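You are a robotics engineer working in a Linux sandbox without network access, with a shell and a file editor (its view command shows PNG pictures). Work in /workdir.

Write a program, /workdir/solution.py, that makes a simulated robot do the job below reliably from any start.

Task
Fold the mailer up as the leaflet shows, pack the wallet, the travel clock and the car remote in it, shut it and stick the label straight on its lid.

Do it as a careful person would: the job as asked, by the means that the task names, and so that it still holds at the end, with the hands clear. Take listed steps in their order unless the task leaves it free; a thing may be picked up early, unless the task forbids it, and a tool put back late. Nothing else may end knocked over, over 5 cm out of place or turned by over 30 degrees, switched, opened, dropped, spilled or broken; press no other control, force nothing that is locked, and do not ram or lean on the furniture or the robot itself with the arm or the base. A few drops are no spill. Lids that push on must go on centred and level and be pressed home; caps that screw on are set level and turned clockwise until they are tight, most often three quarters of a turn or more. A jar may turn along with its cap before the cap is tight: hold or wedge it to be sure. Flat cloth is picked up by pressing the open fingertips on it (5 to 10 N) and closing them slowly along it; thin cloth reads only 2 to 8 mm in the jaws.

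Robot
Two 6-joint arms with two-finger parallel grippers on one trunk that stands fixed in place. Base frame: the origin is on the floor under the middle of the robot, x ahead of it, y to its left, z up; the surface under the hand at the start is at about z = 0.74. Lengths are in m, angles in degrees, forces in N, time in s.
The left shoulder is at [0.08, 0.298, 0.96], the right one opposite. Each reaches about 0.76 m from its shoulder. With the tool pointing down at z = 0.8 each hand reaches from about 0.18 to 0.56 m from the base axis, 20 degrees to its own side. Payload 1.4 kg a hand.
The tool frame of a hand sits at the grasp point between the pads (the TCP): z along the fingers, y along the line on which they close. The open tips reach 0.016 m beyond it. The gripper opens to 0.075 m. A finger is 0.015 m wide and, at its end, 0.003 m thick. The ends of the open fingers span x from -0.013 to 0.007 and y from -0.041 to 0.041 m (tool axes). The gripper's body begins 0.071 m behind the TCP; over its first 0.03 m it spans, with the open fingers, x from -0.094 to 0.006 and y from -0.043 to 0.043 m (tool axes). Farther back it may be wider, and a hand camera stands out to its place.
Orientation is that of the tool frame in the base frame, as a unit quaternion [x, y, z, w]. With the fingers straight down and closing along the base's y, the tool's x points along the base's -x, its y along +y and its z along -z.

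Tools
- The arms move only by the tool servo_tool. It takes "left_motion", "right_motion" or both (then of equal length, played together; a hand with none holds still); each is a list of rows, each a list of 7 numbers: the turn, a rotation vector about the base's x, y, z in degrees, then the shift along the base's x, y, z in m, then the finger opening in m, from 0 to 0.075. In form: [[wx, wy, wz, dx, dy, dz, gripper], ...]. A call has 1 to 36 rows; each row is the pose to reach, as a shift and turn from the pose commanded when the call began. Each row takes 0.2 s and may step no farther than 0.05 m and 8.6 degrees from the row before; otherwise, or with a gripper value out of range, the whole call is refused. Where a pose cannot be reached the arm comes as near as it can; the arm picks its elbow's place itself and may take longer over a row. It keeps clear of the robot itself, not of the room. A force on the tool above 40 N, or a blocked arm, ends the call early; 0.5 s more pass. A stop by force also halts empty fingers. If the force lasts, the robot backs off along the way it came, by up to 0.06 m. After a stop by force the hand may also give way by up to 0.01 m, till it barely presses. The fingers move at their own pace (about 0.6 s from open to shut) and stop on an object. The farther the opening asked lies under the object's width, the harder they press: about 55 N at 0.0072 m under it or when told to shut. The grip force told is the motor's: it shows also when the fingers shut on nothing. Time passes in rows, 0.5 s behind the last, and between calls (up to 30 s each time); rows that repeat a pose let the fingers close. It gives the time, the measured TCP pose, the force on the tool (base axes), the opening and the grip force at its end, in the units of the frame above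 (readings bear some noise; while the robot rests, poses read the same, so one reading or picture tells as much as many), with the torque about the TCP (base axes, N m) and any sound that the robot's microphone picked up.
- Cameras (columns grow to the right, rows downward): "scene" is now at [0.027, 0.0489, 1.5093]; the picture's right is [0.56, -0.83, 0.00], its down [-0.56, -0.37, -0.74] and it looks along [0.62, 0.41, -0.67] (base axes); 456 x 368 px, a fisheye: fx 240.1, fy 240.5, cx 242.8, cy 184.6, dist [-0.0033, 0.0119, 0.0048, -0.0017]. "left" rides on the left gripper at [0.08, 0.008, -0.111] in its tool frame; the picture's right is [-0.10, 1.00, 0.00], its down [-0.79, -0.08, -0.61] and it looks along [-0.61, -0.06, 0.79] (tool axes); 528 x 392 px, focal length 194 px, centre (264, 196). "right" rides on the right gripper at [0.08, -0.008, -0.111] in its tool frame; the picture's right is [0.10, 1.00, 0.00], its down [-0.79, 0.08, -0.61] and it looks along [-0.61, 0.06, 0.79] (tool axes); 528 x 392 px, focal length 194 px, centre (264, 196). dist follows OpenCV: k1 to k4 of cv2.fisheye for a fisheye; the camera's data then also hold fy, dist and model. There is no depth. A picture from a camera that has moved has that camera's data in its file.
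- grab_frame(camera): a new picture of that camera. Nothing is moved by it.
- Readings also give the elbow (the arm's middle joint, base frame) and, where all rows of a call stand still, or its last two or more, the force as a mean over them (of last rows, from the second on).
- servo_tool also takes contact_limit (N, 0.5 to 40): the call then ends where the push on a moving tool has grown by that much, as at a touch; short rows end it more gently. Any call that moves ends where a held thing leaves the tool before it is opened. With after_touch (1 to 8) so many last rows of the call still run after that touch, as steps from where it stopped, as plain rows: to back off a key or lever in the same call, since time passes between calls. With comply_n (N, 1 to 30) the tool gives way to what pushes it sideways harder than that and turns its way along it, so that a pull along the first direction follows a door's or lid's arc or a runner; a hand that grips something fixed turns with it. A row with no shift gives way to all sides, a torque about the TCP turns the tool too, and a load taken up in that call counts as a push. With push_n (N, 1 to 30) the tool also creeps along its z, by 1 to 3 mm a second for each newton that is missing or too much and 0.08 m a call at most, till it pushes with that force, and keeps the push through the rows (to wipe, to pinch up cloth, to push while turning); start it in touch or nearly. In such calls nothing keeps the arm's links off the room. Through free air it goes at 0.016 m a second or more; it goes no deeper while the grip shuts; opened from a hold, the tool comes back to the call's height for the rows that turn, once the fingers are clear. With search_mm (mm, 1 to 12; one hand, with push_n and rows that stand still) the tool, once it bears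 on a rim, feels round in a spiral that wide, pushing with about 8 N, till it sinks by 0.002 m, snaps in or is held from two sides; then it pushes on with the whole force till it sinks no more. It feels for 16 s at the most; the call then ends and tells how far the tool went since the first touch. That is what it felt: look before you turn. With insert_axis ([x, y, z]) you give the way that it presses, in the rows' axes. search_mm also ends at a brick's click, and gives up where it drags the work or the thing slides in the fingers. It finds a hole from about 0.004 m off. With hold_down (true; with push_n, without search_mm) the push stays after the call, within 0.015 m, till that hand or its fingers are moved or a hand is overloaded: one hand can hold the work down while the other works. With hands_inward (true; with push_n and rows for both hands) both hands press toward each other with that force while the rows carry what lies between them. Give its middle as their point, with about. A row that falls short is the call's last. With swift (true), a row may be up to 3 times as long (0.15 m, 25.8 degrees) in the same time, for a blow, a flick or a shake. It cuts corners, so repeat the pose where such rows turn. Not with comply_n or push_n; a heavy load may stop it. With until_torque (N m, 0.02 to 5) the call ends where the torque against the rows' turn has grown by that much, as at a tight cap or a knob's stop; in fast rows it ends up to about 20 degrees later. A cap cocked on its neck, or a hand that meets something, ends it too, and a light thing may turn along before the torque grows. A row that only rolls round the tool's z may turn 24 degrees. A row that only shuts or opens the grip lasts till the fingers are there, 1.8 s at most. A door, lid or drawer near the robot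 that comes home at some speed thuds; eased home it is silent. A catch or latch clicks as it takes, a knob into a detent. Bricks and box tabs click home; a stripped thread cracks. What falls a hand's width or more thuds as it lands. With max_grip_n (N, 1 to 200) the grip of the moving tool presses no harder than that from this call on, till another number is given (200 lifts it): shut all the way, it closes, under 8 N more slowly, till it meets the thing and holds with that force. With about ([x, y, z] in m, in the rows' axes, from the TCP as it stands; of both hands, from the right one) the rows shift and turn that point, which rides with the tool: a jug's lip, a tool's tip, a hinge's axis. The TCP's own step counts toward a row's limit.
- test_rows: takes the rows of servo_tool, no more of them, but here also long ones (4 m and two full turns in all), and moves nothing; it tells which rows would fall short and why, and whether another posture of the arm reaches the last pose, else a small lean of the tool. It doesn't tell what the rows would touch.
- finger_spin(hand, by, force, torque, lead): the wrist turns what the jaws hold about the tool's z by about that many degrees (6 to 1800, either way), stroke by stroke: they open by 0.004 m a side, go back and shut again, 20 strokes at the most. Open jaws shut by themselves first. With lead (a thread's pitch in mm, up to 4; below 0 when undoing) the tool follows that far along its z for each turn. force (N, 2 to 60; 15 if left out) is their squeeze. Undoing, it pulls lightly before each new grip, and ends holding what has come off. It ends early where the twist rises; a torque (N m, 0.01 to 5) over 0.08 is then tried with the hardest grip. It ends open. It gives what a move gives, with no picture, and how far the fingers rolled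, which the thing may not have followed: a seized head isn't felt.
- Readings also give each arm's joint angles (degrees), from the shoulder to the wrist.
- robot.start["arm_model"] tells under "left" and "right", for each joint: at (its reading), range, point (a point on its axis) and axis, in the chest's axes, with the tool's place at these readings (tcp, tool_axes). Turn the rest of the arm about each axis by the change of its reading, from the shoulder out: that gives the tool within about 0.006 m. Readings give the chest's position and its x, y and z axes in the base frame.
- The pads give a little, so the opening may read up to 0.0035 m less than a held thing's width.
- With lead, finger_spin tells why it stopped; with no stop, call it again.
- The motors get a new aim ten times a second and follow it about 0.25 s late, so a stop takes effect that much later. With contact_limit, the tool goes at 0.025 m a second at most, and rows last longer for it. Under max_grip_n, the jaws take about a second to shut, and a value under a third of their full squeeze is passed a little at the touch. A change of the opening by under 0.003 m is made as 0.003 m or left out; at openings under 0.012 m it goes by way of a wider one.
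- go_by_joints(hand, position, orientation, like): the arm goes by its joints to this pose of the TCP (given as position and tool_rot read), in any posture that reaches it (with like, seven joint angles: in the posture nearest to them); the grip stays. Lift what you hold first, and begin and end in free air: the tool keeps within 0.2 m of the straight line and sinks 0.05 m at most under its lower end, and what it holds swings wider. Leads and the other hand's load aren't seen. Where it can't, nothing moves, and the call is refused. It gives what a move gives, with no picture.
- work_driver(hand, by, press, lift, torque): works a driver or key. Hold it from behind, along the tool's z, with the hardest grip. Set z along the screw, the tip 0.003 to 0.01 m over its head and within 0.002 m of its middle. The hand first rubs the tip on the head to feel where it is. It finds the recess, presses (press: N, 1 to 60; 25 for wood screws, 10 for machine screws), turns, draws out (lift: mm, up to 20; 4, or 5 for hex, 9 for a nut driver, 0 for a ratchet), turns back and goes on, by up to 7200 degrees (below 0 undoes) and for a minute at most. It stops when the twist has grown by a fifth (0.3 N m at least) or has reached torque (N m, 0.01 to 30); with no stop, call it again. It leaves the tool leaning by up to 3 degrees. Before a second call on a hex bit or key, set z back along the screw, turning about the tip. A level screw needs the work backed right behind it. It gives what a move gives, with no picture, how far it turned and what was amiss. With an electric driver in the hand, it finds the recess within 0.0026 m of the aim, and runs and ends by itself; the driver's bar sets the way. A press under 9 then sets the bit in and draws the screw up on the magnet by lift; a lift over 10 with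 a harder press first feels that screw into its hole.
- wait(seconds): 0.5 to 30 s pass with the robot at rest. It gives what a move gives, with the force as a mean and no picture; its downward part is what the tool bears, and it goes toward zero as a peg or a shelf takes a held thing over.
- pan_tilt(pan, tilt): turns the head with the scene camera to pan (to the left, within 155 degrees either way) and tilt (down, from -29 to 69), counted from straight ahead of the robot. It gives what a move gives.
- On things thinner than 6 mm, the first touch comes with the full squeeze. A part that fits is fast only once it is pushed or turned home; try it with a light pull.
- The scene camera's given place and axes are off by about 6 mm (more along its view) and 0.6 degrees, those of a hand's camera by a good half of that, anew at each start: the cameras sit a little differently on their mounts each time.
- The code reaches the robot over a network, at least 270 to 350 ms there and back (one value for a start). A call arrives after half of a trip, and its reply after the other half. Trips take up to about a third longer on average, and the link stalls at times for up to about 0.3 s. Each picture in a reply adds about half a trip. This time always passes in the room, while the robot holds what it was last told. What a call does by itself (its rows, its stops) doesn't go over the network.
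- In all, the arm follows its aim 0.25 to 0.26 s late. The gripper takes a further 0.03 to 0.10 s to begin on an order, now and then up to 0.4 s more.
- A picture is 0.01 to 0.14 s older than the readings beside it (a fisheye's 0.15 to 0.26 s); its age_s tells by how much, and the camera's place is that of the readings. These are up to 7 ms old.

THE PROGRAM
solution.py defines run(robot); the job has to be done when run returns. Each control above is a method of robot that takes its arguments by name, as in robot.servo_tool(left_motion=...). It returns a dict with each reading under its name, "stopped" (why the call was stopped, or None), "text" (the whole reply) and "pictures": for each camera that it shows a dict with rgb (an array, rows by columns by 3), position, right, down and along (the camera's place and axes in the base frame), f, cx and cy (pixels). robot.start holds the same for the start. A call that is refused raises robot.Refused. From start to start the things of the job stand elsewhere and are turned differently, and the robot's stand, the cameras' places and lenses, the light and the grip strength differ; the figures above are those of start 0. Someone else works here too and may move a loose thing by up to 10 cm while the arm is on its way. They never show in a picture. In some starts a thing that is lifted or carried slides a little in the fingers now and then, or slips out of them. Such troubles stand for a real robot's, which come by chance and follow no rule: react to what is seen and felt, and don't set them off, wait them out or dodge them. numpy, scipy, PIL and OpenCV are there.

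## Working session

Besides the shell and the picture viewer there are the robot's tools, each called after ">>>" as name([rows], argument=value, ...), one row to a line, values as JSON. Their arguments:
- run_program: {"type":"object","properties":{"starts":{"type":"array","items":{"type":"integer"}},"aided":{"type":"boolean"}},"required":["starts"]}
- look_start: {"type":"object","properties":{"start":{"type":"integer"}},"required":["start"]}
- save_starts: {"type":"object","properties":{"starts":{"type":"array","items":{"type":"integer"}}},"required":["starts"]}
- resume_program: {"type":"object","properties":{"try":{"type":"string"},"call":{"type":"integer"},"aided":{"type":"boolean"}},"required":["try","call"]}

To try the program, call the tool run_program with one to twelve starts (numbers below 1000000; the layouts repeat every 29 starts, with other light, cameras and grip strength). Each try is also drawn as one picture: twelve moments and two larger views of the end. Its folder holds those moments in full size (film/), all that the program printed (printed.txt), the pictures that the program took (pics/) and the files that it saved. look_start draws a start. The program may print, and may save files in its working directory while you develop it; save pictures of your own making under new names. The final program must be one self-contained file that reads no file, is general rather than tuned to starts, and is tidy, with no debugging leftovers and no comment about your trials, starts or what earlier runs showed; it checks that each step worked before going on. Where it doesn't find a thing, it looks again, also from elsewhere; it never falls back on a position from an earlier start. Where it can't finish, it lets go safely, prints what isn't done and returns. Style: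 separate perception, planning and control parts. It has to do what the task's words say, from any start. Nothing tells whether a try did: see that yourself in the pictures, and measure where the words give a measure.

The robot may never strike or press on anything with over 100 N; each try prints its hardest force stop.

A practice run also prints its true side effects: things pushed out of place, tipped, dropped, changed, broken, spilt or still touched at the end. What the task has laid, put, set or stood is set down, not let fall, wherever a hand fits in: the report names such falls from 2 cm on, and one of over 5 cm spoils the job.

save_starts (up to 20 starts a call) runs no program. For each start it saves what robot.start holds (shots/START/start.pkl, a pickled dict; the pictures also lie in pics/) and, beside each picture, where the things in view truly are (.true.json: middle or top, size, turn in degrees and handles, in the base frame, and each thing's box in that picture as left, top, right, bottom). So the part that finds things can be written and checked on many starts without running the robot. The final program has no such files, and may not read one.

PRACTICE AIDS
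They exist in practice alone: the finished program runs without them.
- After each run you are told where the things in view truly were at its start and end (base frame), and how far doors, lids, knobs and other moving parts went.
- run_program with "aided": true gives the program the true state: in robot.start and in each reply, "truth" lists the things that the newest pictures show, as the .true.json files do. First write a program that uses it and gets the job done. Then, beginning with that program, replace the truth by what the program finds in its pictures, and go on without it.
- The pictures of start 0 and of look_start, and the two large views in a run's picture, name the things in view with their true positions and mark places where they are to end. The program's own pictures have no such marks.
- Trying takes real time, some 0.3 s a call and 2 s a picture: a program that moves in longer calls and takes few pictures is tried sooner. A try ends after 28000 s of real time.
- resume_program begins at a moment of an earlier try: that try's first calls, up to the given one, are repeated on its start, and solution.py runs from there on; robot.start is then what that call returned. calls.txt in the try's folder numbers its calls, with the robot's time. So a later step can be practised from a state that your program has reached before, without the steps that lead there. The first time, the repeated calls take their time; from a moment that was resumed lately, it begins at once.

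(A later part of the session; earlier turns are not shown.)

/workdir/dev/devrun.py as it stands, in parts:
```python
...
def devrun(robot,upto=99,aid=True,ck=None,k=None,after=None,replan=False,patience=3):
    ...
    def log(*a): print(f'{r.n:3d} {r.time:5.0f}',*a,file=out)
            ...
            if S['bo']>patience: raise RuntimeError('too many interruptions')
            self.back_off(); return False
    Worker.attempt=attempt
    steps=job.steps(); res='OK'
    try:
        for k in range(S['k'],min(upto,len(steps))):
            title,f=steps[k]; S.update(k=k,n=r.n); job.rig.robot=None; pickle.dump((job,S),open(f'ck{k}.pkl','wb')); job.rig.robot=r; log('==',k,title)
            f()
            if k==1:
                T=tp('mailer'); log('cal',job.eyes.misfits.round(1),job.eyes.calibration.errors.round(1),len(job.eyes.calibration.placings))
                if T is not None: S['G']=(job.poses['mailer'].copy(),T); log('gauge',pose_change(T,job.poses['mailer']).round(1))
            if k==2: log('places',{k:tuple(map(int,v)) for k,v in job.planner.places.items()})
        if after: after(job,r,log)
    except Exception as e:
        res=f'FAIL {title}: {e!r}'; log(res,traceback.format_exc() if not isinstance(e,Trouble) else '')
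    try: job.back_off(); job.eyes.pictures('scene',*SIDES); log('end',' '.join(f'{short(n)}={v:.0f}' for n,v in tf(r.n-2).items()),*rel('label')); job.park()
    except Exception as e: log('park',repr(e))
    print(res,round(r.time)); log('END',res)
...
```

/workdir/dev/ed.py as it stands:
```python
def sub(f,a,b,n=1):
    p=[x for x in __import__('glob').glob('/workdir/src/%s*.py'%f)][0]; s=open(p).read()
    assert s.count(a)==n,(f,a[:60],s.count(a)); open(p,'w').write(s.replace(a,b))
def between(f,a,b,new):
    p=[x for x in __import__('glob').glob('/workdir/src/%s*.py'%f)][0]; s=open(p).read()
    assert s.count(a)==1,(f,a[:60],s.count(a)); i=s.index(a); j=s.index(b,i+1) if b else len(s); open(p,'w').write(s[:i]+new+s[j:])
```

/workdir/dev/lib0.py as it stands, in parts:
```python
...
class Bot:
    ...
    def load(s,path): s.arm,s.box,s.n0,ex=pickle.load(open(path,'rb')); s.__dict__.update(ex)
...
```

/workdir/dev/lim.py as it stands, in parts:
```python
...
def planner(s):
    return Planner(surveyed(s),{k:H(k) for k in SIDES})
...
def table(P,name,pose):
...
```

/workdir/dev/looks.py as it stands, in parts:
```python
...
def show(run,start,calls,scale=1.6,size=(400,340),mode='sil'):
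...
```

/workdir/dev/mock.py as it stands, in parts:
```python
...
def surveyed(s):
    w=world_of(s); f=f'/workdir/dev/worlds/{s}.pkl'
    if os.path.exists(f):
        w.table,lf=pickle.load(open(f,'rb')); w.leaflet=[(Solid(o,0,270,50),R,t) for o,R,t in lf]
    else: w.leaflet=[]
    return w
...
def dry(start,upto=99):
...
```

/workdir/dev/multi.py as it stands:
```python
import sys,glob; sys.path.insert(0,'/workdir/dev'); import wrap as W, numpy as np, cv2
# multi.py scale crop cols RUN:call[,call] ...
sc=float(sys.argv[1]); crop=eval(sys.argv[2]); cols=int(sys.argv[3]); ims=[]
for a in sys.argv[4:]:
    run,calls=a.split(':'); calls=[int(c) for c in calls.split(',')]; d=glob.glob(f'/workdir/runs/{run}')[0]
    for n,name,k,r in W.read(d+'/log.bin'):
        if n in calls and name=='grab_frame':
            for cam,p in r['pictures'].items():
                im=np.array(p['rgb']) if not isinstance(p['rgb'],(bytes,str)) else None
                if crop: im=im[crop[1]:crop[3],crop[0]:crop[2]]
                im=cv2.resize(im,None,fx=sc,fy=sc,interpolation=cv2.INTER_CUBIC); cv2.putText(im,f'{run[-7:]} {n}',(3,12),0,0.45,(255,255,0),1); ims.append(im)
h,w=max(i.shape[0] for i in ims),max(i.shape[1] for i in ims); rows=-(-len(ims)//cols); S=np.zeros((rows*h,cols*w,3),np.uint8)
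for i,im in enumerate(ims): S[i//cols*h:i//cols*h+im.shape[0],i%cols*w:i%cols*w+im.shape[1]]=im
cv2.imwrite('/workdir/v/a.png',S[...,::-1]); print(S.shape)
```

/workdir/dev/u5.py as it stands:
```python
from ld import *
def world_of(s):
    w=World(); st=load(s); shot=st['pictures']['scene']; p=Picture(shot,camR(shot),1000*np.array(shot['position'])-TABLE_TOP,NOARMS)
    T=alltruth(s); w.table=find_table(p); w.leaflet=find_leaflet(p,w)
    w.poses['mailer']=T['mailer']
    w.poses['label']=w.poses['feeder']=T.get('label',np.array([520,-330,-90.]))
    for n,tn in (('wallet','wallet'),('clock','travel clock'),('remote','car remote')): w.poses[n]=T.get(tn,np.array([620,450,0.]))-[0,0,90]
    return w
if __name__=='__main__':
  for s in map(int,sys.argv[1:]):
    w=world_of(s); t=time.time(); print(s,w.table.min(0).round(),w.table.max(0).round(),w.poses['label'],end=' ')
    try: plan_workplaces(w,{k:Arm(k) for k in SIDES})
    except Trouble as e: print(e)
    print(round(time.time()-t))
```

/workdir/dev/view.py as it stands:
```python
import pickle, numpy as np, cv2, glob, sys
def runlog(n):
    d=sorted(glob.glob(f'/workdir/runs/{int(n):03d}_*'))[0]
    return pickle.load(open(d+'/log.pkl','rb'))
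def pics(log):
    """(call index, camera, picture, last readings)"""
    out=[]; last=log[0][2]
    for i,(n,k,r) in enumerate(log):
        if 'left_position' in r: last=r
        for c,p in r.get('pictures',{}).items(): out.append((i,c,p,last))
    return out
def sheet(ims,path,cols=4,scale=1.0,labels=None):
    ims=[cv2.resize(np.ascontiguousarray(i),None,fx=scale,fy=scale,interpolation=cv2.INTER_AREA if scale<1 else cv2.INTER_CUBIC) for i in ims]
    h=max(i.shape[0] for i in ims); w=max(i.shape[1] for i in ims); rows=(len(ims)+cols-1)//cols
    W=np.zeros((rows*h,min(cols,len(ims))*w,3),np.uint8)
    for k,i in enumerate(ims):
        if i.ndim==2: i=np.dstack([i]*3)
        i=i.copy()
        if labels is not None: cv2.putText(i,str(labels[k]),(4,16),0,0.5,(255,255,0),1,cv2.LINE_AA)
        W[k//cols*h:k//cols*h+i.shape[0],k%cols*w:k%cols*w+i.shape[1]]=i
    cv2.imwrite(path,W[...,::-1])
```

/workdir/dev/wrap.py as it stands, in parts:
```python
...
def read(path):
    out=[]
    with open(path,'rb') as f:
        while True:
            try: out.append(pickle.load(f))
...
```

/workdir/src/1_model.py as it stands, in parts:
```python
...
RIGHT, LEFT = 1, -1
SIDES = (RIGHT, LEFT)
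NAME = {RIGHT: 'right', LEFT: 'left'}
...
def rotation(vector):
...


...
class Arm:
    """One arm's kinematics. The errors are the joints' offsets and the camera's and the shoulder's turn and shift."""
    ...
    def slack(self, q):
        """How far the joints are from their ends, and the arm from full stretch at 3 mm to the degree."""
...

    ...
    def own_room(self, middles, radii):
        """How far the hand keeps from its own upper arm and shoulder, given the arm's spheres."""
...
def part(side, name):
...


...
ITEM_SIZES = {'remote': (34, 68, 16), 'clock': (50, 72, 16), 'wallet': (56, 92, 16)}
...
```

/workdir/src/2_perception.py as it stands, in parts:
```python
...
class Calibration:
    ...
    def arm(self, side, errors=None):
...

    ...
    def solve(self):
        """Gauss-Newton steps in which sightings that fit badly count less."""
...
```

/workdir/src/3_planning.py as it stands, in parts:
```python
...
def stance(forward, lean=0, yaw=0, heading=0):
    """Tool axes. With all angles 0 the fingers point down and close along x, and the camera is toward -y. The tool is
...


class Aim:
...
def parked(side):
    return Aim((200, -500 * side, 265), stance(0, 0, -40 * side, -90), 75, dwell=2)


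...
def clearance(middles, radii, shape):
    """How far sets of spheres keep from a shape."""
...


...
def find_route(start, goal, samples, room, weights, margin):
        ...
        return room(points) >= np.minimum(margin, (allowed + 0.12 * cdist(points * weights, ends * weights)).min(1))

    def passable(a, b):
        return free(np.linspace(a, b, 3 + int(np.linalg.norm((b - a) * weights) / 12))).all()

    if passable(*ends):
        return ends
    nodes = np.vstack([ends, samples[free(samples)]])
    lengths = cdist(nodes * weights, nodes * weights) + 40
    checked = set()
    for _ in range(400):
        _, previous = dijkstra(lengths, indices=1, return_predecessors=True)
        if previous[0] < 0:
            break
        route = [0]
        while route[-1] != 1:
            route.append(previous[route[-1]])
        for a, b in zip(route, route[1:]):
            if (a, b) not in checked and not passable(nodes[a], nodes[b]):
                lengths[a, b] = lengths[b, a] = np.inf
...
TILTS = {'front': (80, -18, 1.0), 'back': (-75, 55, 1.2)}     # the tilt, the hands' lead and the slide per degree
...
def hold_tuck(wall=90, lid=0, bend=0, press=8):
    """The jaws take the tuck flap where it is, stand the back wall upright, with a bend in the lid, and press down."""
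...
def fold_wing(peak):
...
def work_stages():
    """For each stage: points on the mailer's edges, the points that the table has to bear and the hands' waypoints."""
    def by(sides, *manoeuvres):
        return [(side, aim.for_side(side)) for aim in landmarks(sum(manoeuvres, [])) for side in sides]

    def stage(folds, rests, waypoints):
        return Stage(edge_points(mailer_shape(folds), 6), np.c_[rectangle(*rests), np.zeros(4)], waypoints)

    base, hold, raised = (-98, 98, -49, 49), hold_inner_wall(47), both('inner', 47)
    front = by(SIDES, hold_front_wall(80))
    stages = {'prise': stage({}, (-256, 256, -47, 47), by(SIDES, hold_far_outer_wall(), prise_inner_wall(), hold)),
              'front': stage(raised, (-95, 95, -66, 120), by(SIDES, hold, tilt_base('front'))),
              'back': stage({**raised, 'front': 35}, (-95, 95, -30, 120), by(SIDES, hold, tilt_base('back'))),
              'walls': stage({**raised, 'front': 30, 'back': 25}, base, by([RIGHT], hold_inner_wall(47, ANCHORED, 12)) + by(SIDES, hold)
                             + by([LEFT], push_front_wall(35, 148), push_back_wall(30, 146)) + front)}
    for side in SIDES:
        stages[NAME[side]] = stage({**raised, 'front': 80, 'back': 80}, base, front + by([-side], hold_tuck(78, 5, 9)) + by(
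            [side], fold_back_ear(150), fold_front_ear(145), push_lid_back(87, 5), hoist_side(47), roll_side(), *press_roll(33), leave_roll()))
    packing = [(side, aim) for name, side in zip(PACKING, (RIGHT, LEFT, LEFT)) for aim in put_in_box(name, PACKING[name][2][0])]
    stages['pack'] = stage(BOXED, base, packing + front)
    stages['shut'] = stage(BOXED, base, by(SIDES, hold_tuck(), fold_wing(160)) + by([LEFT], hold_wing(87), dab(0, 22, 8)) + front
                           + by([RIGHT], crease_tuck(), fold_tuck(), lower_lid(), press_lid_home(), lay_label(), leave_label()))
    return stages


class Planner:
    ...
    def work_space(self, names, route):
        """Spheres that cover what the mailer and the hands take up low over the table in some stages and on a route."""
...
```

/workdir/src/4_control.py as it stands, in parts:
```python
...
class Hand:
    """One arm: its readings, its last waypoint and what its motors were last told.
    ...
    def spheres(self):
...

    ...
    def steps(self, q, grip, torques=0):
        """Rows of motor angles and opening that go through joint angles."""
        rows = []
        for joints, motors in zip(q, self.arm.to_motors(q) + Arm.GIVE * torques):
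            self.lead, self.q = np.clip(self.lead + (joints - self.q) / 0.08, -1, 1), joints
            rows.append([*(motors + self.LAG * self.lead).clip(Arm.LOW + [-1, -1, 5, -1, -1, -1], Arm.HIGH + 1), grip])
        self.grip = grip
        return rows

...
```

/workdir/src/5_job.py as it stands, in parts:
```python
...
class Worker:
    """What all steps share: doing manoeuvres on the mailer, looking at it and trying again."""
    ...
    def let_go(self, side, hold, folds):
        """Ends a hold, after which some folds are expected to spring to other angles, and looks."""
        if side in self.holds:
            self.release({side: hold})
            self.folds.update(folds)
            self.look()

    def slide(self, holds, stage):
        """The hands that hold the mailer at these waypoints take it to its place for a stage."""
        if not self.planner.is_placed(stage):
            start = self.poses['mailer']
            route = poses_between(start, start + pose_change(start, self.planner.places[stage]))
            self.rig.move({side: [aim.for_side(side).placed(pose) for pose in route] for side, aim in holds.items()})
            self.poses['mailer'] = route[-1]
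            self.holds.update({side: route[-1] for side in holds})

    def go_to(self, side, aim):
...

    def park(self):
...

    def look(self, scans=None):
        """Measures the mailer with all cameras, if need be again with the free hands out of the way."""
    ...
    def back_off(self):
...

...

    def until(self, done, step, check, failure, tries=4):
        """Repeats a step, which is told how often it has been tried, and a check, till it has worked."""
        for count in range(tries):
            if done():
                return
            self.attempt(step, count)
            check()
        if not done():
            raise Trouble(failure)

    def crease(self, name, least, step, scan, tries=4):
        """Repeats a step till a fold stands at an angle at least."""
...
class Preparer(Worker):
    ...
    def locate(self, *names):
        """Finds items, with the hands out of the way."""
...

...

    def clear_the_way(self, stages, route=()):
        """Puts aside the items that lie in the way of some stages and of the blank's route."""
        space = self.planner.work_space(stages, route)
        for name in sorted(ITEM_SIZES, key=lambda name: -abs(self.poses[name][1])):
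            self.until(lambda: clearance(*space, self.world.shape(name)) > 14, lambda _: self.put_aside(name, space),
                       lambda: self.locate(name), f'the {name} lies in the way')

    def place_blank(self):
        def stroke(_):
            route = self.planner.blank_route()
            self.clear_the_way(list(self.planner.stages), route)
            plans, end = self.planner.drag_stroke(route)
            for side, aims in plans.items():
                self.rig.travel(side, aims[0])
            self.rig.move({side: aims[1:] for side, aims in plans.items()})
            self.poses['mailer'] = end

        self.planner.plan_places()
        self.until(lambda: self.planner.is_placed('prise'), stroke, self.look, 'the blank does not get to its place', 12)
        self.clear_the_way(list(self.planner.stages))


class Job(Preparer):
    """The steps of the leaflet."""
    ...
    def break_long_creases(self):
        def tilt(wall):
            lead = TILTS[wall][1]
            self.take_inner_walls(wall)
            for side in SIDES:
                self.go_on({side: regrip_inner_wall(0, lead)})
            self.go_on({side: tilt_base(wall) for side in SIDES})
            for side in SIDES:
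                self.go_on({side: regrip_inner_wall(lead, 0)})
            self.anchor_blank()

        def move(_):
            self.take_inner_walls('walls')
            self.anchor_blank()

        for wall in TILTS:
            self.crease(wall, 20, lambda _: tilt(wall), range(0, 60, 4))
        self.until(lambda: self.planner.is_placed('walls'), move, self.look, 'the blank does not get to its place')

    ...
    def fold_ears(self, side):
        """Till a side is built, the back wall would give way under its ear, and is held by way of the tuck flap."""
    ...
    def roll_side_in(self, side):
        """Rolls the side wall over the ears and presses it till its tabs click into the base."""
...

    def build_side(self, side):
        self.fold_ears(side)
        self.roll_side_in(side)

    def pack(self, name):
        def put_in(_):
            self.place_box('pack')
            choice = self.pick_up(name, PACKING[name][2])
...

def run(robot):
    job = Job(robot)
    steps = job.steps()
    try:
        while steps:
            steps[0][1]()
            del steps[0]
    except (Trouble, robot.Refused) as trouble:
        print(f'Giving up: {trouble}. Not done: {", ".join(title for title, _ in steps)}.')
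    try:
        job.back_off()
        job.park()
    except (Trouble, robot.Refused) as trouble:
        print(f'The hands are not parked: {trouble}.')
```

```bash
cd /workdir && for s in 0 7 17 18 20 23 8; do echo "-- $s $(grep close runs/116_start$s/dev.txt | cut -c11-90)"; grep -h peel runs/116_start$s/dev.txt | sed -n '1p;3p;4p;5p' | cut -c11-140 | tr '\n' '|' ; echo; done; cat runs/116_start3/dev.txt | cut -c1-200; python dev/multi.py 1.6 "(190,80,380,230)" 5 116_start18:69,71,73,75,77 116_start0:66,68,70,72,74
```

```text
-- 0 close label True 0.75 scene err [ 2.2 -1.5  0.1] err [1.7 0.2 0.5]
peel 4 [-0.1 -0.5  0.1] w 30.0 [-0.8, -0.6, 0.7] [-0.   6.5 75. ] -0.1 0|peel 6 [-0.8  2.7  2.2] w 12.0 [-0.8, 0.3, -0.9] [-0.   7.5 80. ] -0.1 0|peel 7 [-0.1 -3.8 -6.3] w 0.2 [0.0, -0.1, 0.7] [-0.  11.5 85. ] -0.1 8|peel 10 [-1.   0.6 -0. ] w 0.2 [-0.7, 0.1, -0.7] [  1.   -4.5 138. ] -0.1 50|
-- 7 close label True 0.52 scene err [ 2.   1.4 -0.2] err [1.  1.6 0. ]
peel 4 [0.2 0.2 0.9] w 30.0 [-0.1, 0.2, 0.4] [ 6.3 10.2 75. ] 0.3 0|peel 6 [-1.1 -1.1  0.4] w 12.0 [0.1, 0.3, -1.6] [ 6.7 12.4 82. ] 0.3 0|peel 7 [-0.4 -0.4  0.1] w 0.0 [0.2, 0.6, -0.8] [ 4.9 10.  84. ] 0.3 1|peel 10 [ 0.6 -0.1  0.6] w 0.4 [1.1, 0.9, -1.3] [  4.6  -2.2 141. ] 0.3 50|
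-- 17 close label True 0.63 scene err [ 0.7 -1.  -0.4] err [-0.3 -1.3 -0.5]
peel 4 [ 1.  -1.1  0.1] w 30.0 [-1.5, -0.2, -0.1] [-8.3 11.5 75. ] 0.9 0|peel 6 [-0.2  2.1  2.7] w 12.0 [-0.1, -0.1, -0.4] [-8.5 12.5 80. ] 0.9 1|peel 7 [-0.1 -1.  -2.1] w 0.2 [0.9, 0.6, 0.2] [-7.8 13.7 84. ] 0.9 10|peel 10 [0.3 0.6 1.4] w 0.2 [0.0, -0.3, -0.6] [ -7.2   0.4 137. ] 0.9 51|
-- 18 close label True 0.68 scene err [-0.2 -2.6 -0.1] err [ 0.8 -0.4 -0.1]
peel 4 [-0.5  0.8  1.4] w 30.0 [-0.4, 1.3, 0.6] [ 4.5 -3.7 75. ] -0.5 0|peel 6 [ 1.1 -0.2  0.4] w 12.1 [-0.4, 0.7, -1.4] [ 4.5 -2.7 82. ] -0.5 0|peel 7 [ 1.4 -4.3 -3.6] w 0.4 [2.0, -0.3, 0.4] [ 4.5 -0.7 86. ] -0.5 8|peel 10 [ 0.  -0.3 -1. ] w 0.4 [-0.4, -0.9, -1.0] [  6.2 -15.7 142. ] -0.5 50|
-- 20 close label True 0.68 scene err [ 1.1 -1.5 -0. ] err [ 1.3 -0.6  0.2]
peel 4 [-0.5 -0.2 -0.9] w 30.1 [-1.1, -1.1, 0.5] [-3.4  4.8 75. ] -0.0 0|peel 6 [0.5 1.8 1.6] w 12.1 [-0.4, -0.2, -0.6] [-2.7  6.1 80. ] -0.0 0|peel 7 [ 1.  -2.1 -5.5] w 0.3 [1.2, 0.6, 0.7] [-3.2  8.  85. ] -0.0 6|peel 10 [1.  0.4 1.1] w 0.3 [-1.3, -2.7, -1.4] [ -1.6  -5.1 137. ] -0.0 51|
-- 23 close label True 0.7 scene err [ 1.3 -2.2 -0.1] err [ 0.7 -0.5  0. ]
peel 4 [-0.6 -1.5  0.2] w 30.0 [-0.5, -0.4, 0.2] [-0.6  8.6 75. ] 0.6 0|peel 6 [-1.  -0.5 -0.6] w 12.0 [0.1, 0.5, -1.6] [ 0.1 10.4 82. ] 0.6 0|peel 7 [-1.8 -3.8 -3.9] w 0.3 [3.3, 0.1, 0.0] [-0.  12.6 85. ] 0.6 7|peel 10 [-0.4 -0.5 -0.3] w 0.3 [-0.5, 0.2, -1.1] [ -1.1  -3.1 140. ] 0.6 50|
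-- 8 close label True 0.78 scene err [-3.1 -1.5 -0.9] err [-4.9  0.  -0.2]
peel 4 [-0.6  0.1 -0.2] w 30.1 [-2.8, -0.9, 0.9] [-7.8 10.7 75. ] 0.6 0|peel 6 [-0.3  1.1  1.1] w 12.1 [-0.1, -1.3, -1.1] [-8.5 11.9 81. ] 0.6 0|peel 7 [-1.8 -0.4 -0.7] w 0.2 [1.1, 0.2, -0.1] [-9.7 11.2 84. ] 0.6 0|peel 10 [-0.4  0.3  0.9] w 0.2 [-1.6, 0.6, -2.0] [-10.8  -1.9 139. ] 1.6 51|
  2     2 == 0 find the things
  8    14 == 1 measure the arms
 59   118    NOTE left hand out of reach, approached as far as the arm can row 25 (row 25: joint 4 at its end (1 is at the shoulder); short by 0.003 m and 1.0 degrees)
 59   118 FAIL measure the arms: Trouble('left hand out of reach, approached as far as the arm can') 
 59   118 > back_off
 64   122 end ri=-0 [446.2 -73.8  75. ] -9 tilt 0 [0.815, 0.816]
 64   122 END FAIL measure the arms: Trouble('left hand out of reach, approached as far as the arm can')
(240, 1520, 3)
```

View /workdir/v/a.png

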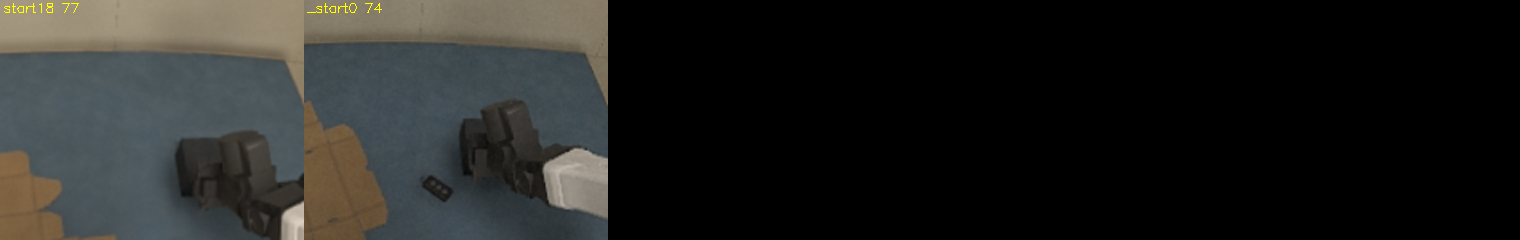

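```bash
cd /workdir && cat > /tmp/q.py <<'EOF'
import sys; sys.path.insert(0,'/workdir/dev')
from ld import *
import wrap as W
np.set_printoptions(suppress=True,precision=1,linewidth=200)
L=W.read('/workdir/runs/116_start3/log.bin'); last=None
for n,name,k,r in L:
    if name=='servo_tool' and n==59:
        h=Hand(LEFT); h.read(last); R0,p0=h.pose; m=np.array(k['left_motion']); q=h.nominal.solve(rotation(m[:,:3])@R0,p0+1000*m[:,3:6]); print(q[::2]); print(r['left_joint angles'],r['stopped'],[x for x in r if 'reach' in x])
    if name=='servo_tool': last=r
st=pickle.load(open('/workdir/shots/3/start.pkl','rb'))
print([j['range'] for j in st['arm_model']['left']['joints']] if 'joints' in st['arm_model']['left'] else st['arm_model']['left'])
EOF
python /tmp/q.py | cut -c1-600
```

```text
[[-23.  -16.3 151.5  -0.   10.6 105.6]
 [-16.7 -14.4 146.3   7.5   9.6  97.8]
 [-10.3 -12.6 141.1  15.    8.6  90. ]
 [ -4.  -10.9 135.9  22.5   7.6  82.2]
 [  2.4  -9.1 130.8  30.1   6.6  74.4]
 [  8.7  -7.3 125.6  37.6   5.6  66.6]
 [ 15.1  -5.5 120.4  45.2   4.6  58.8]
 [ 21.4  -3.7 115.2  52.7   3.6  51. ]
 [ 27.8  -1.9 110.   60.3   2.6  43.2]
 [ 34.1  -0.2 104.8  67.9   1.6  35.4]
 [ 40.5   1.6  99.7  75.4   0.6  27.7]
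 [ 46.8   3.4  94.5  83.   -0.4  19.9]
 [ 51.6   4.8  90.6  88.7  -1.1  14. ]
 [ 51.6   4.8  90.6  88.7  -1.1  14. ]]
[-51.0, 4.1, 0.0, 92.1, 87.6, 90.9, -15.0] None ['left hand out of reach, approached as far as the arm can']
{'at': [44.42, 18.21, 0.0, 89.22, 73.45, 90.28, 44.45], 'range': [[-148.0, 173.0], [-88.0, 118.0], [0.0, 0.0], [2.0, 175.0], [-88.0, 88.0], [2.0, 178.0], [-118.0, 118.0]], 'point': [[0.06, 0.3, -0.0409], [0.0743, 0.286, 0.0], [0.0743, 0.286, 0.0], [0.1332, 0.2282, 0.2508], [0.313, 0.052, 0.2346], [0.3404, 0.0252, 0.16], [0.3119, 0.0534, 0.1253]], 'axis': [[0.0, 0.0, -1.0], [0.7, 0.7142, 0.0], [0.0, 0.0, 0.0], [0.7, 0.7142, 0.0], [0.7, 0.7142, 0.0], [0.7141, -0.6999, -0.0154], [0.0075, -0.0143, 0.9999]], 'slides': [False, False, False, False, False, False, False], 'tcp': [0.2669, 0.0552, -0.005
```

```bash
cd /workdir && python - <<'EOF'
exec(open('/workdir/dev/ed.py').read())
sub(4,".clip(Arm.LOW + [-1, -1, 5, -1, -1, -1], Arm.HIGH + 1)",".clip(Arm.LOW + [0, 0, 5, 0, 0, 0], Arm.HIGH)")
sub(3,"stance(0, 0, -40 * side, -90), 75, dwell=2)","stance(12, 0, 10 * side, -90 - 50 * side), 75, dwell=2)")
EOF
cat > /tmp/q.py <<'EOF'
import sys; sys.path.insert(0,'/workdir/dev')
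from ld import *
for s in SIDES: print(Arm(s).solve(*parked(s).tool).round())
import mock
A=Worker.attempt
def attempt(self,step,*a):
    try: step(*a); return True
    except Trouble as e:
        import traceback; print(''.join(traceback.format_exc().splitlines(True)[-14:])); print(self.poses['mailer'],self.planner.places); self.back_off(); return False
Worker.attempt=attempt
mock.dry(6)
EOF
cd dev; python /tmp/q.py 2>&1 | cut -c1-330; tail -22 mock.py
```

```text
[-53.  -8. 102.  74.  -1. -13.]
[ 53.  -8. 102.  74.   1.  13.]
    self.hold({-side: hold_tuck(self.folds['back'], self.folds['lid'])})
    ~~~~~~~~~^^^^^^^^^^^^^^^^^^^^^^^^^^^^^^^^^^^^^^^^^^^^^^^^^^^^^^^^^^^
  File "/workdir/src/5_job.py", line 31, in hold
    self.do(plans)
    ~~~~~~~^^^^^^^
  File "/workdir/src/5_job.py", line 27, in do
    self.rig.travel(side, aims[0].for_side(side).placed(self.poses['mailer']))
    ~~~~~~~~~~~~~~~^^^^^^^^^^^^^^^^^^^^^^^^^^^^^^^^^^^^^^^^^^^^^^^^^^^^^^^^^^^
  File "/workdir/src/4_control.py", line 211, in travel
    route = arm_route(hand, hand.solve(*aim.tool), max(aim.grip, hand.width), self.world.obstacles(but), self.hands[-side])
                            ~~~~~~~~~~^^^^^^^^^^^
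  File "/workdir/src/4_control.py", line 58, in solve
    raise Trouble(f'the {self.name} hand cannot reach that far')
ld.Trouble: the left hand cannot reach that far

[410.  -5. -98.] {'prise': array([410.,  35., -90.]), 'front': array([410.,  35., -90.]), 'back': array([410.,  35., -90.]), 'walls': array([410.,  35., -90.]), 'right': array([380.,  75., -82.]), 'left': array([380.,  15., -98.]), 'pack': array([425.,  35., -90.]), 'shut': array([410.,  -5., -98.])}
The label is on the lid, turned by 0 degrees.
6 11/0 90/1 210/9 289/0 392/1 460/1 637/1 788/3 857/0 901/6 942/1 1009/0 1081/0 1184/2 calls 271 wal>[376. 500.] rem>[ 401. -300.] drag drag drag rem>[432.  -3.] clo>[432.  63.] wal>[425.  29.]
    {'right': (380, 75, -82), 'left': (380, 15, -98), 'pack': (425, 35, -90), 'shut': (410, -5, -98)} {'stick the labe:F6r': 3, 'stick the labe:F7r': -7}
    def track(p,scans):
        r.t+=1.5
        for n in scans: job.folds[n]=EXPECT.get(n.split()[-1]) or (35 if job.folds[n]<20 else 82)
        return True
    E.track_mailer=track
    go=job.go_on
    def g2(pl,**o):
        go(pl,**o)
        if o: job.rig.clicks+=1
    job.go_on=g2; T=[]
    for title,f in job.steps()[:upto]:
        r.stage=title; t0=time.process_time()
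        try: f()
        except Exception as e:
            print(start,'FAIL',title,repr(e)); 
            if not isinstance(e,Trouble): traceback.print_exc()
            break
        T.append(f'{r.t:.0f}/{time.process_time()-t0:.0f}')
    print(start,*T,'calls',r.n,*ev); print('   ',{k:tuple(map(int,v)) for k,v in job.planner.places.items() if (v!=USUAL_PLACE).any()},{f'{a[:14]}:{b}':round(float(v)) for (a,b),v in r.worst.items() if v<{'slack':1,'arms':6}.get(b,4)})
    return job
if __name__=='__main__':
    for s in map(int,sys.argv[1:]): dry(s)
```

```bash
cd /workdir && python - <<'EOF'
exec(open('/workdir/dev/ed.py').read())
sub(3,"by(SIDES, hold_tuck(), fold_wing(160))","by(SIDES, hold_tuck(87, -2), fold_wing(160))")
# step boundaries, guards, top-level retry
sub(5,"""    def clear_the_way(self, stages, route=()):
        \"\"\"Puts aside the items that lie in the way of some stages and of the blank's route.\"\"\"
        space = self.planner.work_space(stages, route)
""","""    def clear_the_way(self, stage, route=()):
        \"\"\"Puts aside the items that lie in the way of the work from a stage on, and of the blank's route.\"\"\"
        stages = list(self.planner.stages)
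        space = self.planner.work_space(stages[stages.index(stage):], route)
        self.locate(*ITEM_SIZES)
""")
sub(5,"self.clear_the_way(list(self.planner.stages), route)","self.clear_the_way('prise', route)")
sub(5,"""        self.clear_the_way(list(self.planner.stages))
""","")
sub(5,"""        self.look()
        for side in SIDES:
            self.crease(part(side, 'inner')""","""        self.clear_the_way('prise')
        self.look()
        for side in SIDES:
            self.crease(part(side, 'inner')""")
sub(5,"""        for wall in TILTS:
            self.crease(wall, 20""","""        self.clear_the_way('front')
        self.look()
        for wall in TILTS:
            self.crease(wall, 20""")
sub(5,"""    def build_side(self, side):
        self.fold_ears(side)
        self.roll_side_in(side)
""","""    def build_side(self, side):
        if self.folds[part(side, 'outer')] < 90:
            self.clear_the_way(NAME[side])
            self.look()
            self.fold_ears(side)
            self.roll_side_in(side)
""")
between(5,"def run(robot):",None,'''def run(robot):
    job = Job(robot)
    steps = job.steps()
    try:
        while steps:
            job.insist(steps[0][1])
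            del steps[0]
    except (Trouble, robot.Refused) as trouble:
        print(f'Giving up: {trouble}. Not done: {", ".join(title for title, _ in steps)}.')
    try:
        job.back_off()
        job.park()
    except (Trouble, robot.Refused) as trouble:
        print(f'The hands are not parked: {trouble}.')
''')
sub(5,"""    def until(self, done,""","""    def insist(self, step):
        \"\"\"Does a step, and if it breaks down takes it up once more from what the cameras show.\"\"\"
        if not self.attempt(step):
            if self.planner.places:
                self.look()
            step()

    def until(self, done,""")
EOF
python - <<'EOF'
p='/workdir/dev/devrun.py'; s=open(p).read()
s=s.replace("            f()\n            if k==1:","            job.insist(f)\n            if k==1:")
open(p,'w').write(s)
p='/workdir/dev/mock.py'; s=open(p).read()
s=s.replace("        return True\n    E.track_mailer","        if job.folds['lid']<0: job.folds['lid']=-2\n        return True\n    E.track_mailer")
open(p,'w').write(s)
EOF
cd dev; for s in 6 24 3 7 20 17; do python mock.py $s 2>&1 | grep -v "label is on" | cut -c1-330 & done; wait; nproc
```

```text
3 11/0 84/1 133/6 231/0 354/1 422/1 619/1 791/3 859/0 942/2 983/1 1086/1 1158/0 1264/1 calls 288 wal>[363. 426.] drag rem>[432.  -3.] clo>[370. 300.] clo>[432.  63.] wal>[425.  29.]
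    {'right': (380, 35, -82), 'left': (380, 15, -98), 'pack': (425, 35, -90), 'shut': (410, 15, -90)} {'find the thing:F3l': -24, 'measure the ar:F3l': -25, 'lay the blank :F3l': -25, 'raise the inne:F3l': -25, 'break the long:F3l': -25, 'build the righ:F3l': -25, 'build the left:F3l': -25, 'pack the remot:F3l': -25, 'pack the c
7 8/0 82/1 126/7 226/0 378/1 446/1 654/2 825/2 896/1 938/1 1020/2 1123/1 1195/0 1299/1 calls 298 rem>[ 401. -351.] drag rem>[432.  -3.] clo>[432.  63.] wal>[268. 493.] wal>[425.  29.]
    {'prise': (335, 95, -90), 'front': (380, 135, -98), 'back': (380, 135, -98), 'walls': (380, 175, -82), 'right': (395, -65, -90), 'left': (380, -25, -98), 'pack': (425, 35, -90), 'shut': (410, 15, -90)} {'raise the long:F0l': 2, 'build the righ:F7r': 1, 'build the righ:arms': -37, 'stick the labe:F6r': 3, 'stick the labe:F7r'
17 11/0 90/1 135/8 234/0 386/1 454/1 654/1 828/3 897/1 941/0 982/3 1085/1 1157/0 1259/1 calls 287 wal>[501. 373.] drag rem>[432.  -3.] clo>[432.  63.] wal>[425.  29.]
    {'prise': (365, 55, -90), 'front': (395, 75, -98), 'back': (395, 75, -98), 'walls': (380, 135, -74), 'right': (380, 95, -82), 'left': (380, 15, -98), 'pack': (425, 35, -90), 'shut': (410, 15, -90)} {'raise the long:F0l': -8, 'stick the labe:F6r': 4, 'stick the labe:F7r': -7}
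6 11/0 90/1 236/9 334/0 458/1 525/1 723/1 896/3 964/0 1008/6 1050/1 1153/1 1224/0 1327/1 calls 302 wal>[376. 500.] rem>[ 401. -300.] drag drag drag rem>[432.  -3.] clo>[432.  63.] wal>[425.  29.]
    {'right': (380, 75, -82), 'left': (380, 15, -98), 'pack': (425, 35, -90), 'shut': (410, 15, -90)} {'stick the labe:F6r': 3, 'stick the labe:F7r': -7}
24 8/0 92/1 159/7 258/0 381/1 449/1 645/1 817/3 886/1 987/6 1029/13 1132/1 1204/0 1307/1 calls 294 raki rem>[ 500. -297.] drag rem>[432.  -3.] raki clo>[522. 352.] clo>[432.  63.] wal>[425.  29.]
    {'right': (380, 35, -82), 'left': (380, 15, -98), 'pack': (425, 35, -90), 'shut': (410, 15, -90)} {'stick the labe:F6r': 3, 'stick the labe:F7r': -7}
Interrupted: a hand finds no free way.
20 11/0 89/1 139/8 238/0 389/1 457/1 660/2 832/3 901/0 1000/8 1036/14 1139/1 1211/0 1314/2 calls 300 rem>[ 401. -325.] drag rem>[432.  -3.] raki clo>[582. 549.] clo>[432.  63.]
    {'prise': (350, 55, -90), 'front': (395, 115, -98), 'back': (395, 115, -98), 'walls': (395, 95, -90), 'right': (395, -45, -90), 'left': (380, -5, -98), 'pack': (425, 35, -90), 'shut': (410, 15, -90)} {'stick the labe:F6r': 3, 'stick the labe:F7r': -7}
2
```

```bash
cd /workdir && cat > /tmp/q.py <<'EOF'
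import sys; sys.path.insert(0,'/workdir/dev')
from ld import *
import mock
for s in range(29):
    w=mock.surveyed(s); print(s,w.table.min(0).round(),w.table.max(0).round(),end='; ')
def attempt(self,step,*a):
    try: step(*a); return True
    except Trouble as e:
        import traceback; print(''.join(l for l in traceback.format_exc().splitlines(True)[-16:] if '~~' not in l)); print(self.poses,[ (h.q.round(),h.aim.point.round()) for h in self.hands.values()]); self.back_off(); return False
Worker.attempt=attempt
mock.dry(20,11)
EOF
cd dev; python /tmp/q.py 2>&1 | cut -c1-1200; cp /workdir/shots/3/pics/*scene*.png /workdir/v/a.png 2>/dev/null || ls /workdir/shots/3 /workdir/shots/3/*; cd ..; python dev/multi.py 1.3 None 2 116_start3:5,62
```

```text
0 [ 168. -636.] [876. 928.]; 1 [ 186. -679.] [880. 486.]; 2 [ 176. -836.] [888. 724.]; 3 [ 186. -670.] [864. 549.]; 4 [ 276. -680.] [968. 732.]; 5 [ 215. -788.] [944. 575.]; 6 [ 264. -688.] [984. 876.]; 7 [ 160. -684.] [868. 880.]; 8 [ 260. -795.] [988. 776.]; 9 [ 324. -688.] [1028.  764.]; 10 [ 180. -840.] [868. 604.]; 11 [ 162. -738.] [886. 833.]; 12 [ 258. -631.] [985. 943.]; 13 [ 311. -694.] [1027.  648.]; 14 [ 192. -752.] [868. 580.]; 15 [ 171. -736.] [877. 828.]; 16 [ 328. -728.] [1032.  736.]; 17 [ 203. -746.] [925. 825.]; 18 [ 166. -632.] [837. 922.]; 19 [ 228. -676.] [936. 660.]; 20 [ 260. -636.] [980. 933.]; 21 [ 221. -741.] [936. 689.]; 22 [ 209. -734.] [938. 694.]; 23 [ 163. -637.] [882. 930.]; 24 [ 259. -646.] [989. 929.]; 25 [ 272. -736.] [976. 824.]; 26 [ 278. -725.] [1001.  702.]; 27 [ 268. -672.] [964. 880.]; 28 [ 215. -805.] [921. 721.];     try: step(*a); return True
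  File "/workdir/src/5_job.py", line 397, in put_in
    self.carry(name, side, [aim.placed(self.poses['mailer']) for aim in put_in_box(name, lead)])
  File "/workdir/dev/mock.py", line 45, in c2
    def c2(n,side,aims): carry(n,side,aims); r.H[side].obj=0; r.last_drop=aims[2].point[:2]; ev.append(f'{n[:3]}>{aims[1].point[:2].round()}')
  File "/workdir/src/5_job.py", line 198, in carry
    self.rig.travel(side, aims[0], but=(name,), pace=25)
  File "/workdir/src/4_control.py", line 211, in travel
    route = arm_route(hand, hand.solve(*aim.tool), max(aim.grip, hand.width), self.world.obstacles(but), self.hands[-side])
  File "/workdir/src/3_planning.py", line 151, in arm_route
    raise Trouble('a hand finds no free way')
ld.Trouble: a hand finds no free way

{'mailer': array([425.,  35., -90.]), 'label': array([ 564., -142., -106.]), 'feeder': array([ 564., -142., -106.]), 'wallet': array([554., 394., -93.])} [(array([-53.,  -8., 102.,  74.,  -1., -13.]), array([ 198., -497.,  281.])), (array([11., 52., 72., 37.,  5., 13.]), array([560., 394.,  41.]))]
20 11/0 89/1 139/7 238/0 389/1 457/1 660/1 832/3 901/0 1000/7 1036/13 calls 235 rem>[ 401. -325.] drag rem>[432.  -3.] raki clo>[582. 549.] clo>[432.  63.]
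    {'prise': (350, 55, -90), 'front': (395, 115, -98), 'back': (395, 115, -98), 'walls': (395, 95, -90), 'right': (395, -45, -90), 'left': (380, -5, -98), 'pack': (425, 35, -90), 'shut': (410, 15, -90)} {}
(478, 1186, 3)
```

View /workdir/v/a.png

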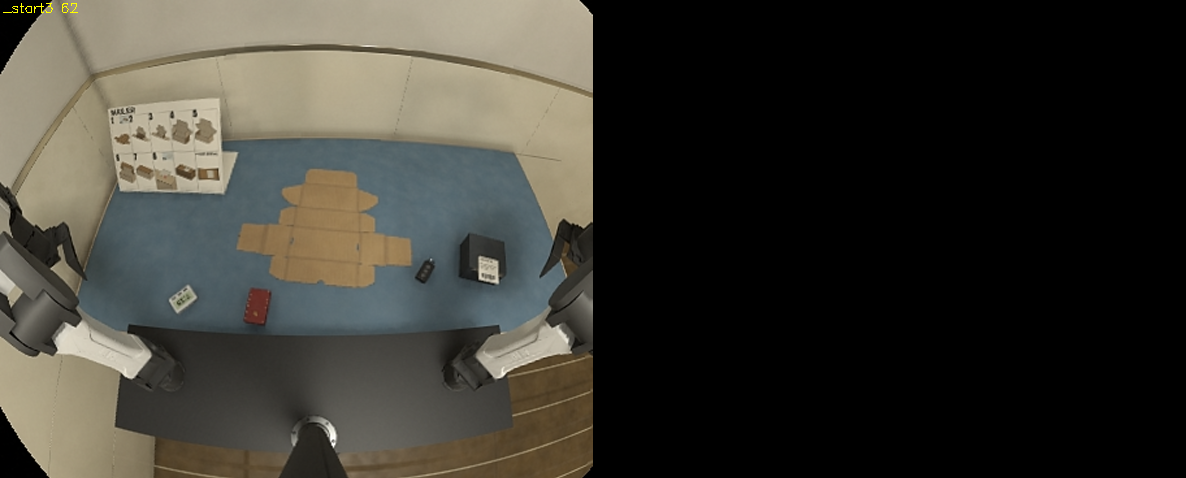

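```bash
cd /workdir && cat > /tmp/q.py <<'EOF'
import sys; sys.path.insert(0,'/workdir/dev')
from ld import *
import ld, mock
np.set_printoptions(suppress=True,precision=0,linewidth=200)
AR=ld.arm_route
def ar(hand,goal,grip,obstacles,other):
    try: return AR(hand,goal,grip,obstacles,other)
    except Trouble:
        q=np.linspace(hand.q,goal,12); m,r=hand.arm.spheres(q,grip,hand.load); print(hand.q,goal,len(hand.load))
        for i,o in enumerate(obstacles):
            c=clearance(m,r,[o])
            if c.min()<25: print(i,o[2],c)
        print('table',(m[...,2]-r).min(1),'slack',hand.arm.slack(q),'own',hand.arm.own_room(m,r)); raise SystemExit
ld.arm_route=ar
mock.dry(20,11)
EOF
cd dev; cat ld.py; python /tmp/q.py 2>&1 | cut -c1-300
```

```text
import sys,glob,pickle,time; sys.path.insert(0,'/workdir/dev')
for _f in sorted(glob.glob('/workdir/src/[0-9]*.py')): exec(compile(open(_f).read(),_f,'exec'))
np.set_printoptions(suppress=True,precision=2,linewidth=200)
from view import sheet, runlog, pics
from util import camR, truth, load
def overlay(p,shape,scale=2,col=(255,255,0),im=None):
    if im is None: im=cv2.resize(np.clip(p.rgb,0,255).astype(np.uint8),None,fx=scale,fy=scale,interpolation=cv2.INTER_CUBIC)
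    o,l,u,n=p.silhouette(shape)
    for a in u: cv2.circle(im,tuple((((a+.5)*scale-.5)*8).astype(int)),5,col,-1,cv2.LINE_AA,3)
    return im
NOARMS=(np.zeros((0,3)),np.zeros(0))
import wrap as W
def logof(n,start=None):
    return W.read(sorted(glob.glob(f'/workdir/runs/{int(n):03d}_start{"*" if start is None else start}/log.bin'))[0])
def grabs(log):
    """(call, camera, shot, hands' motors, widths)"""
    H={s:Hand(s) for s in SIDES}; out=[]
    for i,n,k,r in log:
        if n=='mark': continue
        if 'left_position' in r:
            for h in H.values(): h.read(r)
        if n=='grab_frame':
            c=k['camera']; out.append((i,{'left':LEFT,'right':RIGHT}.get(c,c),r['pictures'][c],{s:H[s].motors for s in SIDES},{s:H[s].width for s in SIDES}))
    return out
def picture_of(g,cal,tint=None):
    i,c,shot,m,w=g; arms=[np.concatenate(x) for x in zip(*(cal.arm(s).spheres(cal.arm(s).from_motors(m[s]),w[s]) for s in SIDES))]
    if c=='scene':
        state=camR(shot),1000*np.array(shot['position'])-TABLE_TOP; place=cal.scene(*state)
    else: state=m[c]; place=cal.arm(c).camera(cal.arm(c).from_motors(state))
    return Picture(shot,*place,arms,tint),state
def alltruth(s):
    return {n:np.array([1000*t['centre'][0],1000*t['centre'][1],t['yaw']]) for n,t in truth(s%29).items() if 'yaw' in t and 'centre' in t}
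import types
_m=types.ModuleType('sol'); _m.__dict__.update(globals()); sys.modules['sol']=_m
def job_of(run,start,k):
    return pickle.load(open(glob.glob(f'/workdir/runs/{int(run):03d}_start{start}/ck{k}.pkl')[0],'rb'))[0]
[11. 52. 72. 37.  5. 13.] [-45.  17. 111.  28.   5.  46.] 12
9 [374.  35. -48.] [260. 227. 193. 160. 130. 105.  75.  48.  29.  21.  24.  36.]
10 [473.  35. -48.] [219. 180. 143. 108.  71.  37.   7.  12.  23.  41.  70. 102.]
11 [469.  35. -47.] [223. 181. 139.  95.  48.   3.  -3. -12.  -5.  26.  59.  92.]
12 [469.  35. -47.] [229. 190. 145.  98.  52.   6. -19. -20. -13.  22.  60.  91.]
19 [281. 132. -48.] [238. 201. 165. 131. 102.  72.  41.  19.  17.  28.  45.  63.]
20 [566. 132. -52.] [218. 179. 142. 108.  70.  36.   8.  10.  18.  30.  54.  83.]
21 [469.  35. -47.] [163. 121.  80.  40.   2. -15. -15. -13.   9.  42.  75. 106.]
22 [425. 134. -96.] [215. 176. 139. 106.  68.  33.   5.   9.  15.  28.  45.  64.]
23 [425. 303.  75.] [218. 178. 141. 107.  70.  36.   6.   8.  13.  24.  41.  60.]
24 [425. 126. 250.] [222. 183. 146. 112.  75.  40.   9.   9.  14.  25.  41.  60.]
table [ 29.  38.  47.  55.  63.  70.  76.  82.  88.  93.  97. 101.] slack [21. 24. 27. 30. 33. 36. 39. 43. 47. 50. 54. 58.] own [218. 218. 219. 219. 220. 221. 221. 222. 220. 217. 214. 211.]
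```

```bash
cd /workdir && python - <<'EOF'
exec(open('/workdir/dev/ed.py').read())
sub(3,"lengths = cdist(nodes * weights, nodes * weights) + 40","lengths = cdist(nodes * weights, nodes * weights) + 250")
sub(3,"    for _ in range(400):\n","    for _ in range(600):\n")
sub(5,"""            start = self.poses['mailer']
            route =""","""            for side in set(SIDES) - set(holds):
                self.go_to(side, parked(side))
            start = self.poses['mailer']
            route =""")
EOF
cd dev; (for s in 0 1 2 3 4 5 7 9 10 12 13 14 15 16; do python mock.py $s 2>&1; done > /tmp/m1.txt &  for s in 17 19 20 21 22 23 25 26 27 28 8 11 18; do python mock.py $s 2>&1; done > /tmp/m2.txt; wait); cat /tmp/m1.txt /tmp/m2.txt | grep -v "label is on" | sed -E "s/^([0-9]+) .*calls/\1/; s/'stick the labe:F6r': [0-9], //; s/'stick the labe:F7r': -[0-9]//; s/'[a-z ]*:F3l': -?[0-9]+,? ?//g; s/^ +\{[^}]*\}//; s/(rem|clo|wal)>\[4[23][0-9]\. +(-3|63|29)\.\]/\1!/g" | cut -c1-250 | paste - - 
```

```text
0 312 rem>[ 370. -350.] drag drag rem! raki clo>[501. 477.] clo! wal!	 {}
1 289 wal>[349. 379.] clo>[500. 379.] drag rem! clo! wal!	 {'stick the labe:F6r': -8}
2 295 drag rem>[ 270. -525.] rem>[432. -23.] clo>[432.  43.] wal>[425.  15.]	 {}
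3 293 wal>[363. 426.] drag rem! clo>[370. 300.] clo! wal!	 {'stick the labe:F6r': -8}
4 285 raki rem>[601. -93.] rem! clo! wal!	 {'pack the remot:F5r': 0, 'stick the labe:F5r': 3, 'stick the labe:F6r': -7}
5 287 drag rem>[ 575. -221.] rem! clo! wal!	 {'stick the labe:slack': 0, 'stick the labe:F5r': 2, 'stick the labe:F6r': -6}
7 302 rem>[ 401. -351.] drag rem! clo! wal>[268. 493.] wal!	 {'raise the long:F0l': 2, 'build the righ:F7r': 1, }
9 281 rem>[ 551. -227.] drag rem! clo! wal!	 {'stick the labe:F5r': 3, 'stick the labe:F6r': -8}
Interrupted: the right hand cannot reach that far.	Interrupted: the right hand cannot reach that far.
Interrupted: the right hand cannot reach that far.	Interrupted: the right hand cannot reach that far.
10 FAIL stick the label on Trouble('the label does not come off its feeder')	10 283 clo>[426. 373.] wal>[576. 275.] drag raki rem>[ 520. -200.] rem! clo! wal!
 {}	12 311 wal>[476. 525.] rem>[ 430. -294.] drag rem! raki clo>[607. 574.] clo! wal!
 {'stick the labe:F5r': 4, 'stick the labe:F6r': -7}	Interrupted: the remote is out of reach.
Interrupted: the remote is out of reach.	Interrupted: the remote is out of reach.
Interrupted: the remote is out of reach.	Interrupted: the remote is out of reach.
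Interrupted: the remote is out of reach.	13 FAIL pack the remote Trouble('the remote does not get into the box')
13 205 drag raki raki raki raki raki raki	 {}
14 284 wal>[349. 379.] drag rem! clo! wal!	 {'stick the labe:F5r': 4, 'stick the labe:F6r': -7}
15 303 wal>[244. 543.] drag raki rem>[ 349. -379.] rem! clo! wal!	 {'stick the labe:F5r': 4, 'stick the labe:F6r': -7}
Interrupted: the remote is out of reach.	Interrupted: the remote is out of reach.
Interrupted: the remote is out of reach.	Interrupted: the remote is out of reach.
Interrupted: the remote is out of reach.	Interrupted: the remote is out of reach.
16 FAIL pack the remote Trouble('the remote does not get into the box')	16 205 drag raki raki raki raki raki raki
 {}	17 291 wal>[501. 373.] drag rem! clo! wal!
 {'raise the long:F0l': -8, }	19 273 rem>[ 423. -174.] rem! clo! wal!
 {'break the long:F0l': 0, 'raise the long:F0l': 2, 'stick the labe:F6r': -8}	20 305 rem>[ 401. -325.] drag rem! raki clo>[582. 549.] clo! wal!
 {}	21 283 rem>[ 425. -297.] drag rem! clo! wal!
 {'stick the labe:F5r': 3, 'stick the labe:F6r': -8}	Interrupted: the right hand cannot reach that far.
Interrupted: the right hand cannot reach that far.	Interrupted: the right hand cannot reach that far.
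Interrupted: the right hand cannot reach that far.	22 FAIL stick the label on Trouble('the label does not come off its feeder')
22 267 drag rem>[ 345. -225.] rem! clo! wal!	 {}
23 289 drag rem>[ 292. -156.] rem! clo! wal!	 {}
25 292 rem>[ 600. -253.] drag drag rem! clo! wal!	 {}
26 289 wal>[373. 480.] rem>[ 375. -303.] drag rem! clo! wal!	 {'stick the labe:F5r': 4, 'stick the labe:F6r': -7}
27 295 raki clo>[549. 454.] raki rem>[ 475. -297.] drag rem! clo! wal!	 {'lay the blank :F5r': -1, 'lay the blank :F6r': 2, 'stick the labe:F5r': 3, 'stick the labe:F6r': -7}
28 290 rem>[ 425. -297.] wal>[575. 322.] drag rem! clo! wal!	 {'stick the labe:F5r': 3, 'stick the labe:F6r': -7}
8 298 wal>[476. 452.] drag drag drag rem! clo! wal!	 {}
11 297 clo>[401. 373.] rem>[ 601. -199.] drag rem>[432. -23.] clo>[432.  43.] wal>[425.   9.]	 {}
18 295 drag rem>[ 292. -156.] rem! clo! wal!	 {}
```

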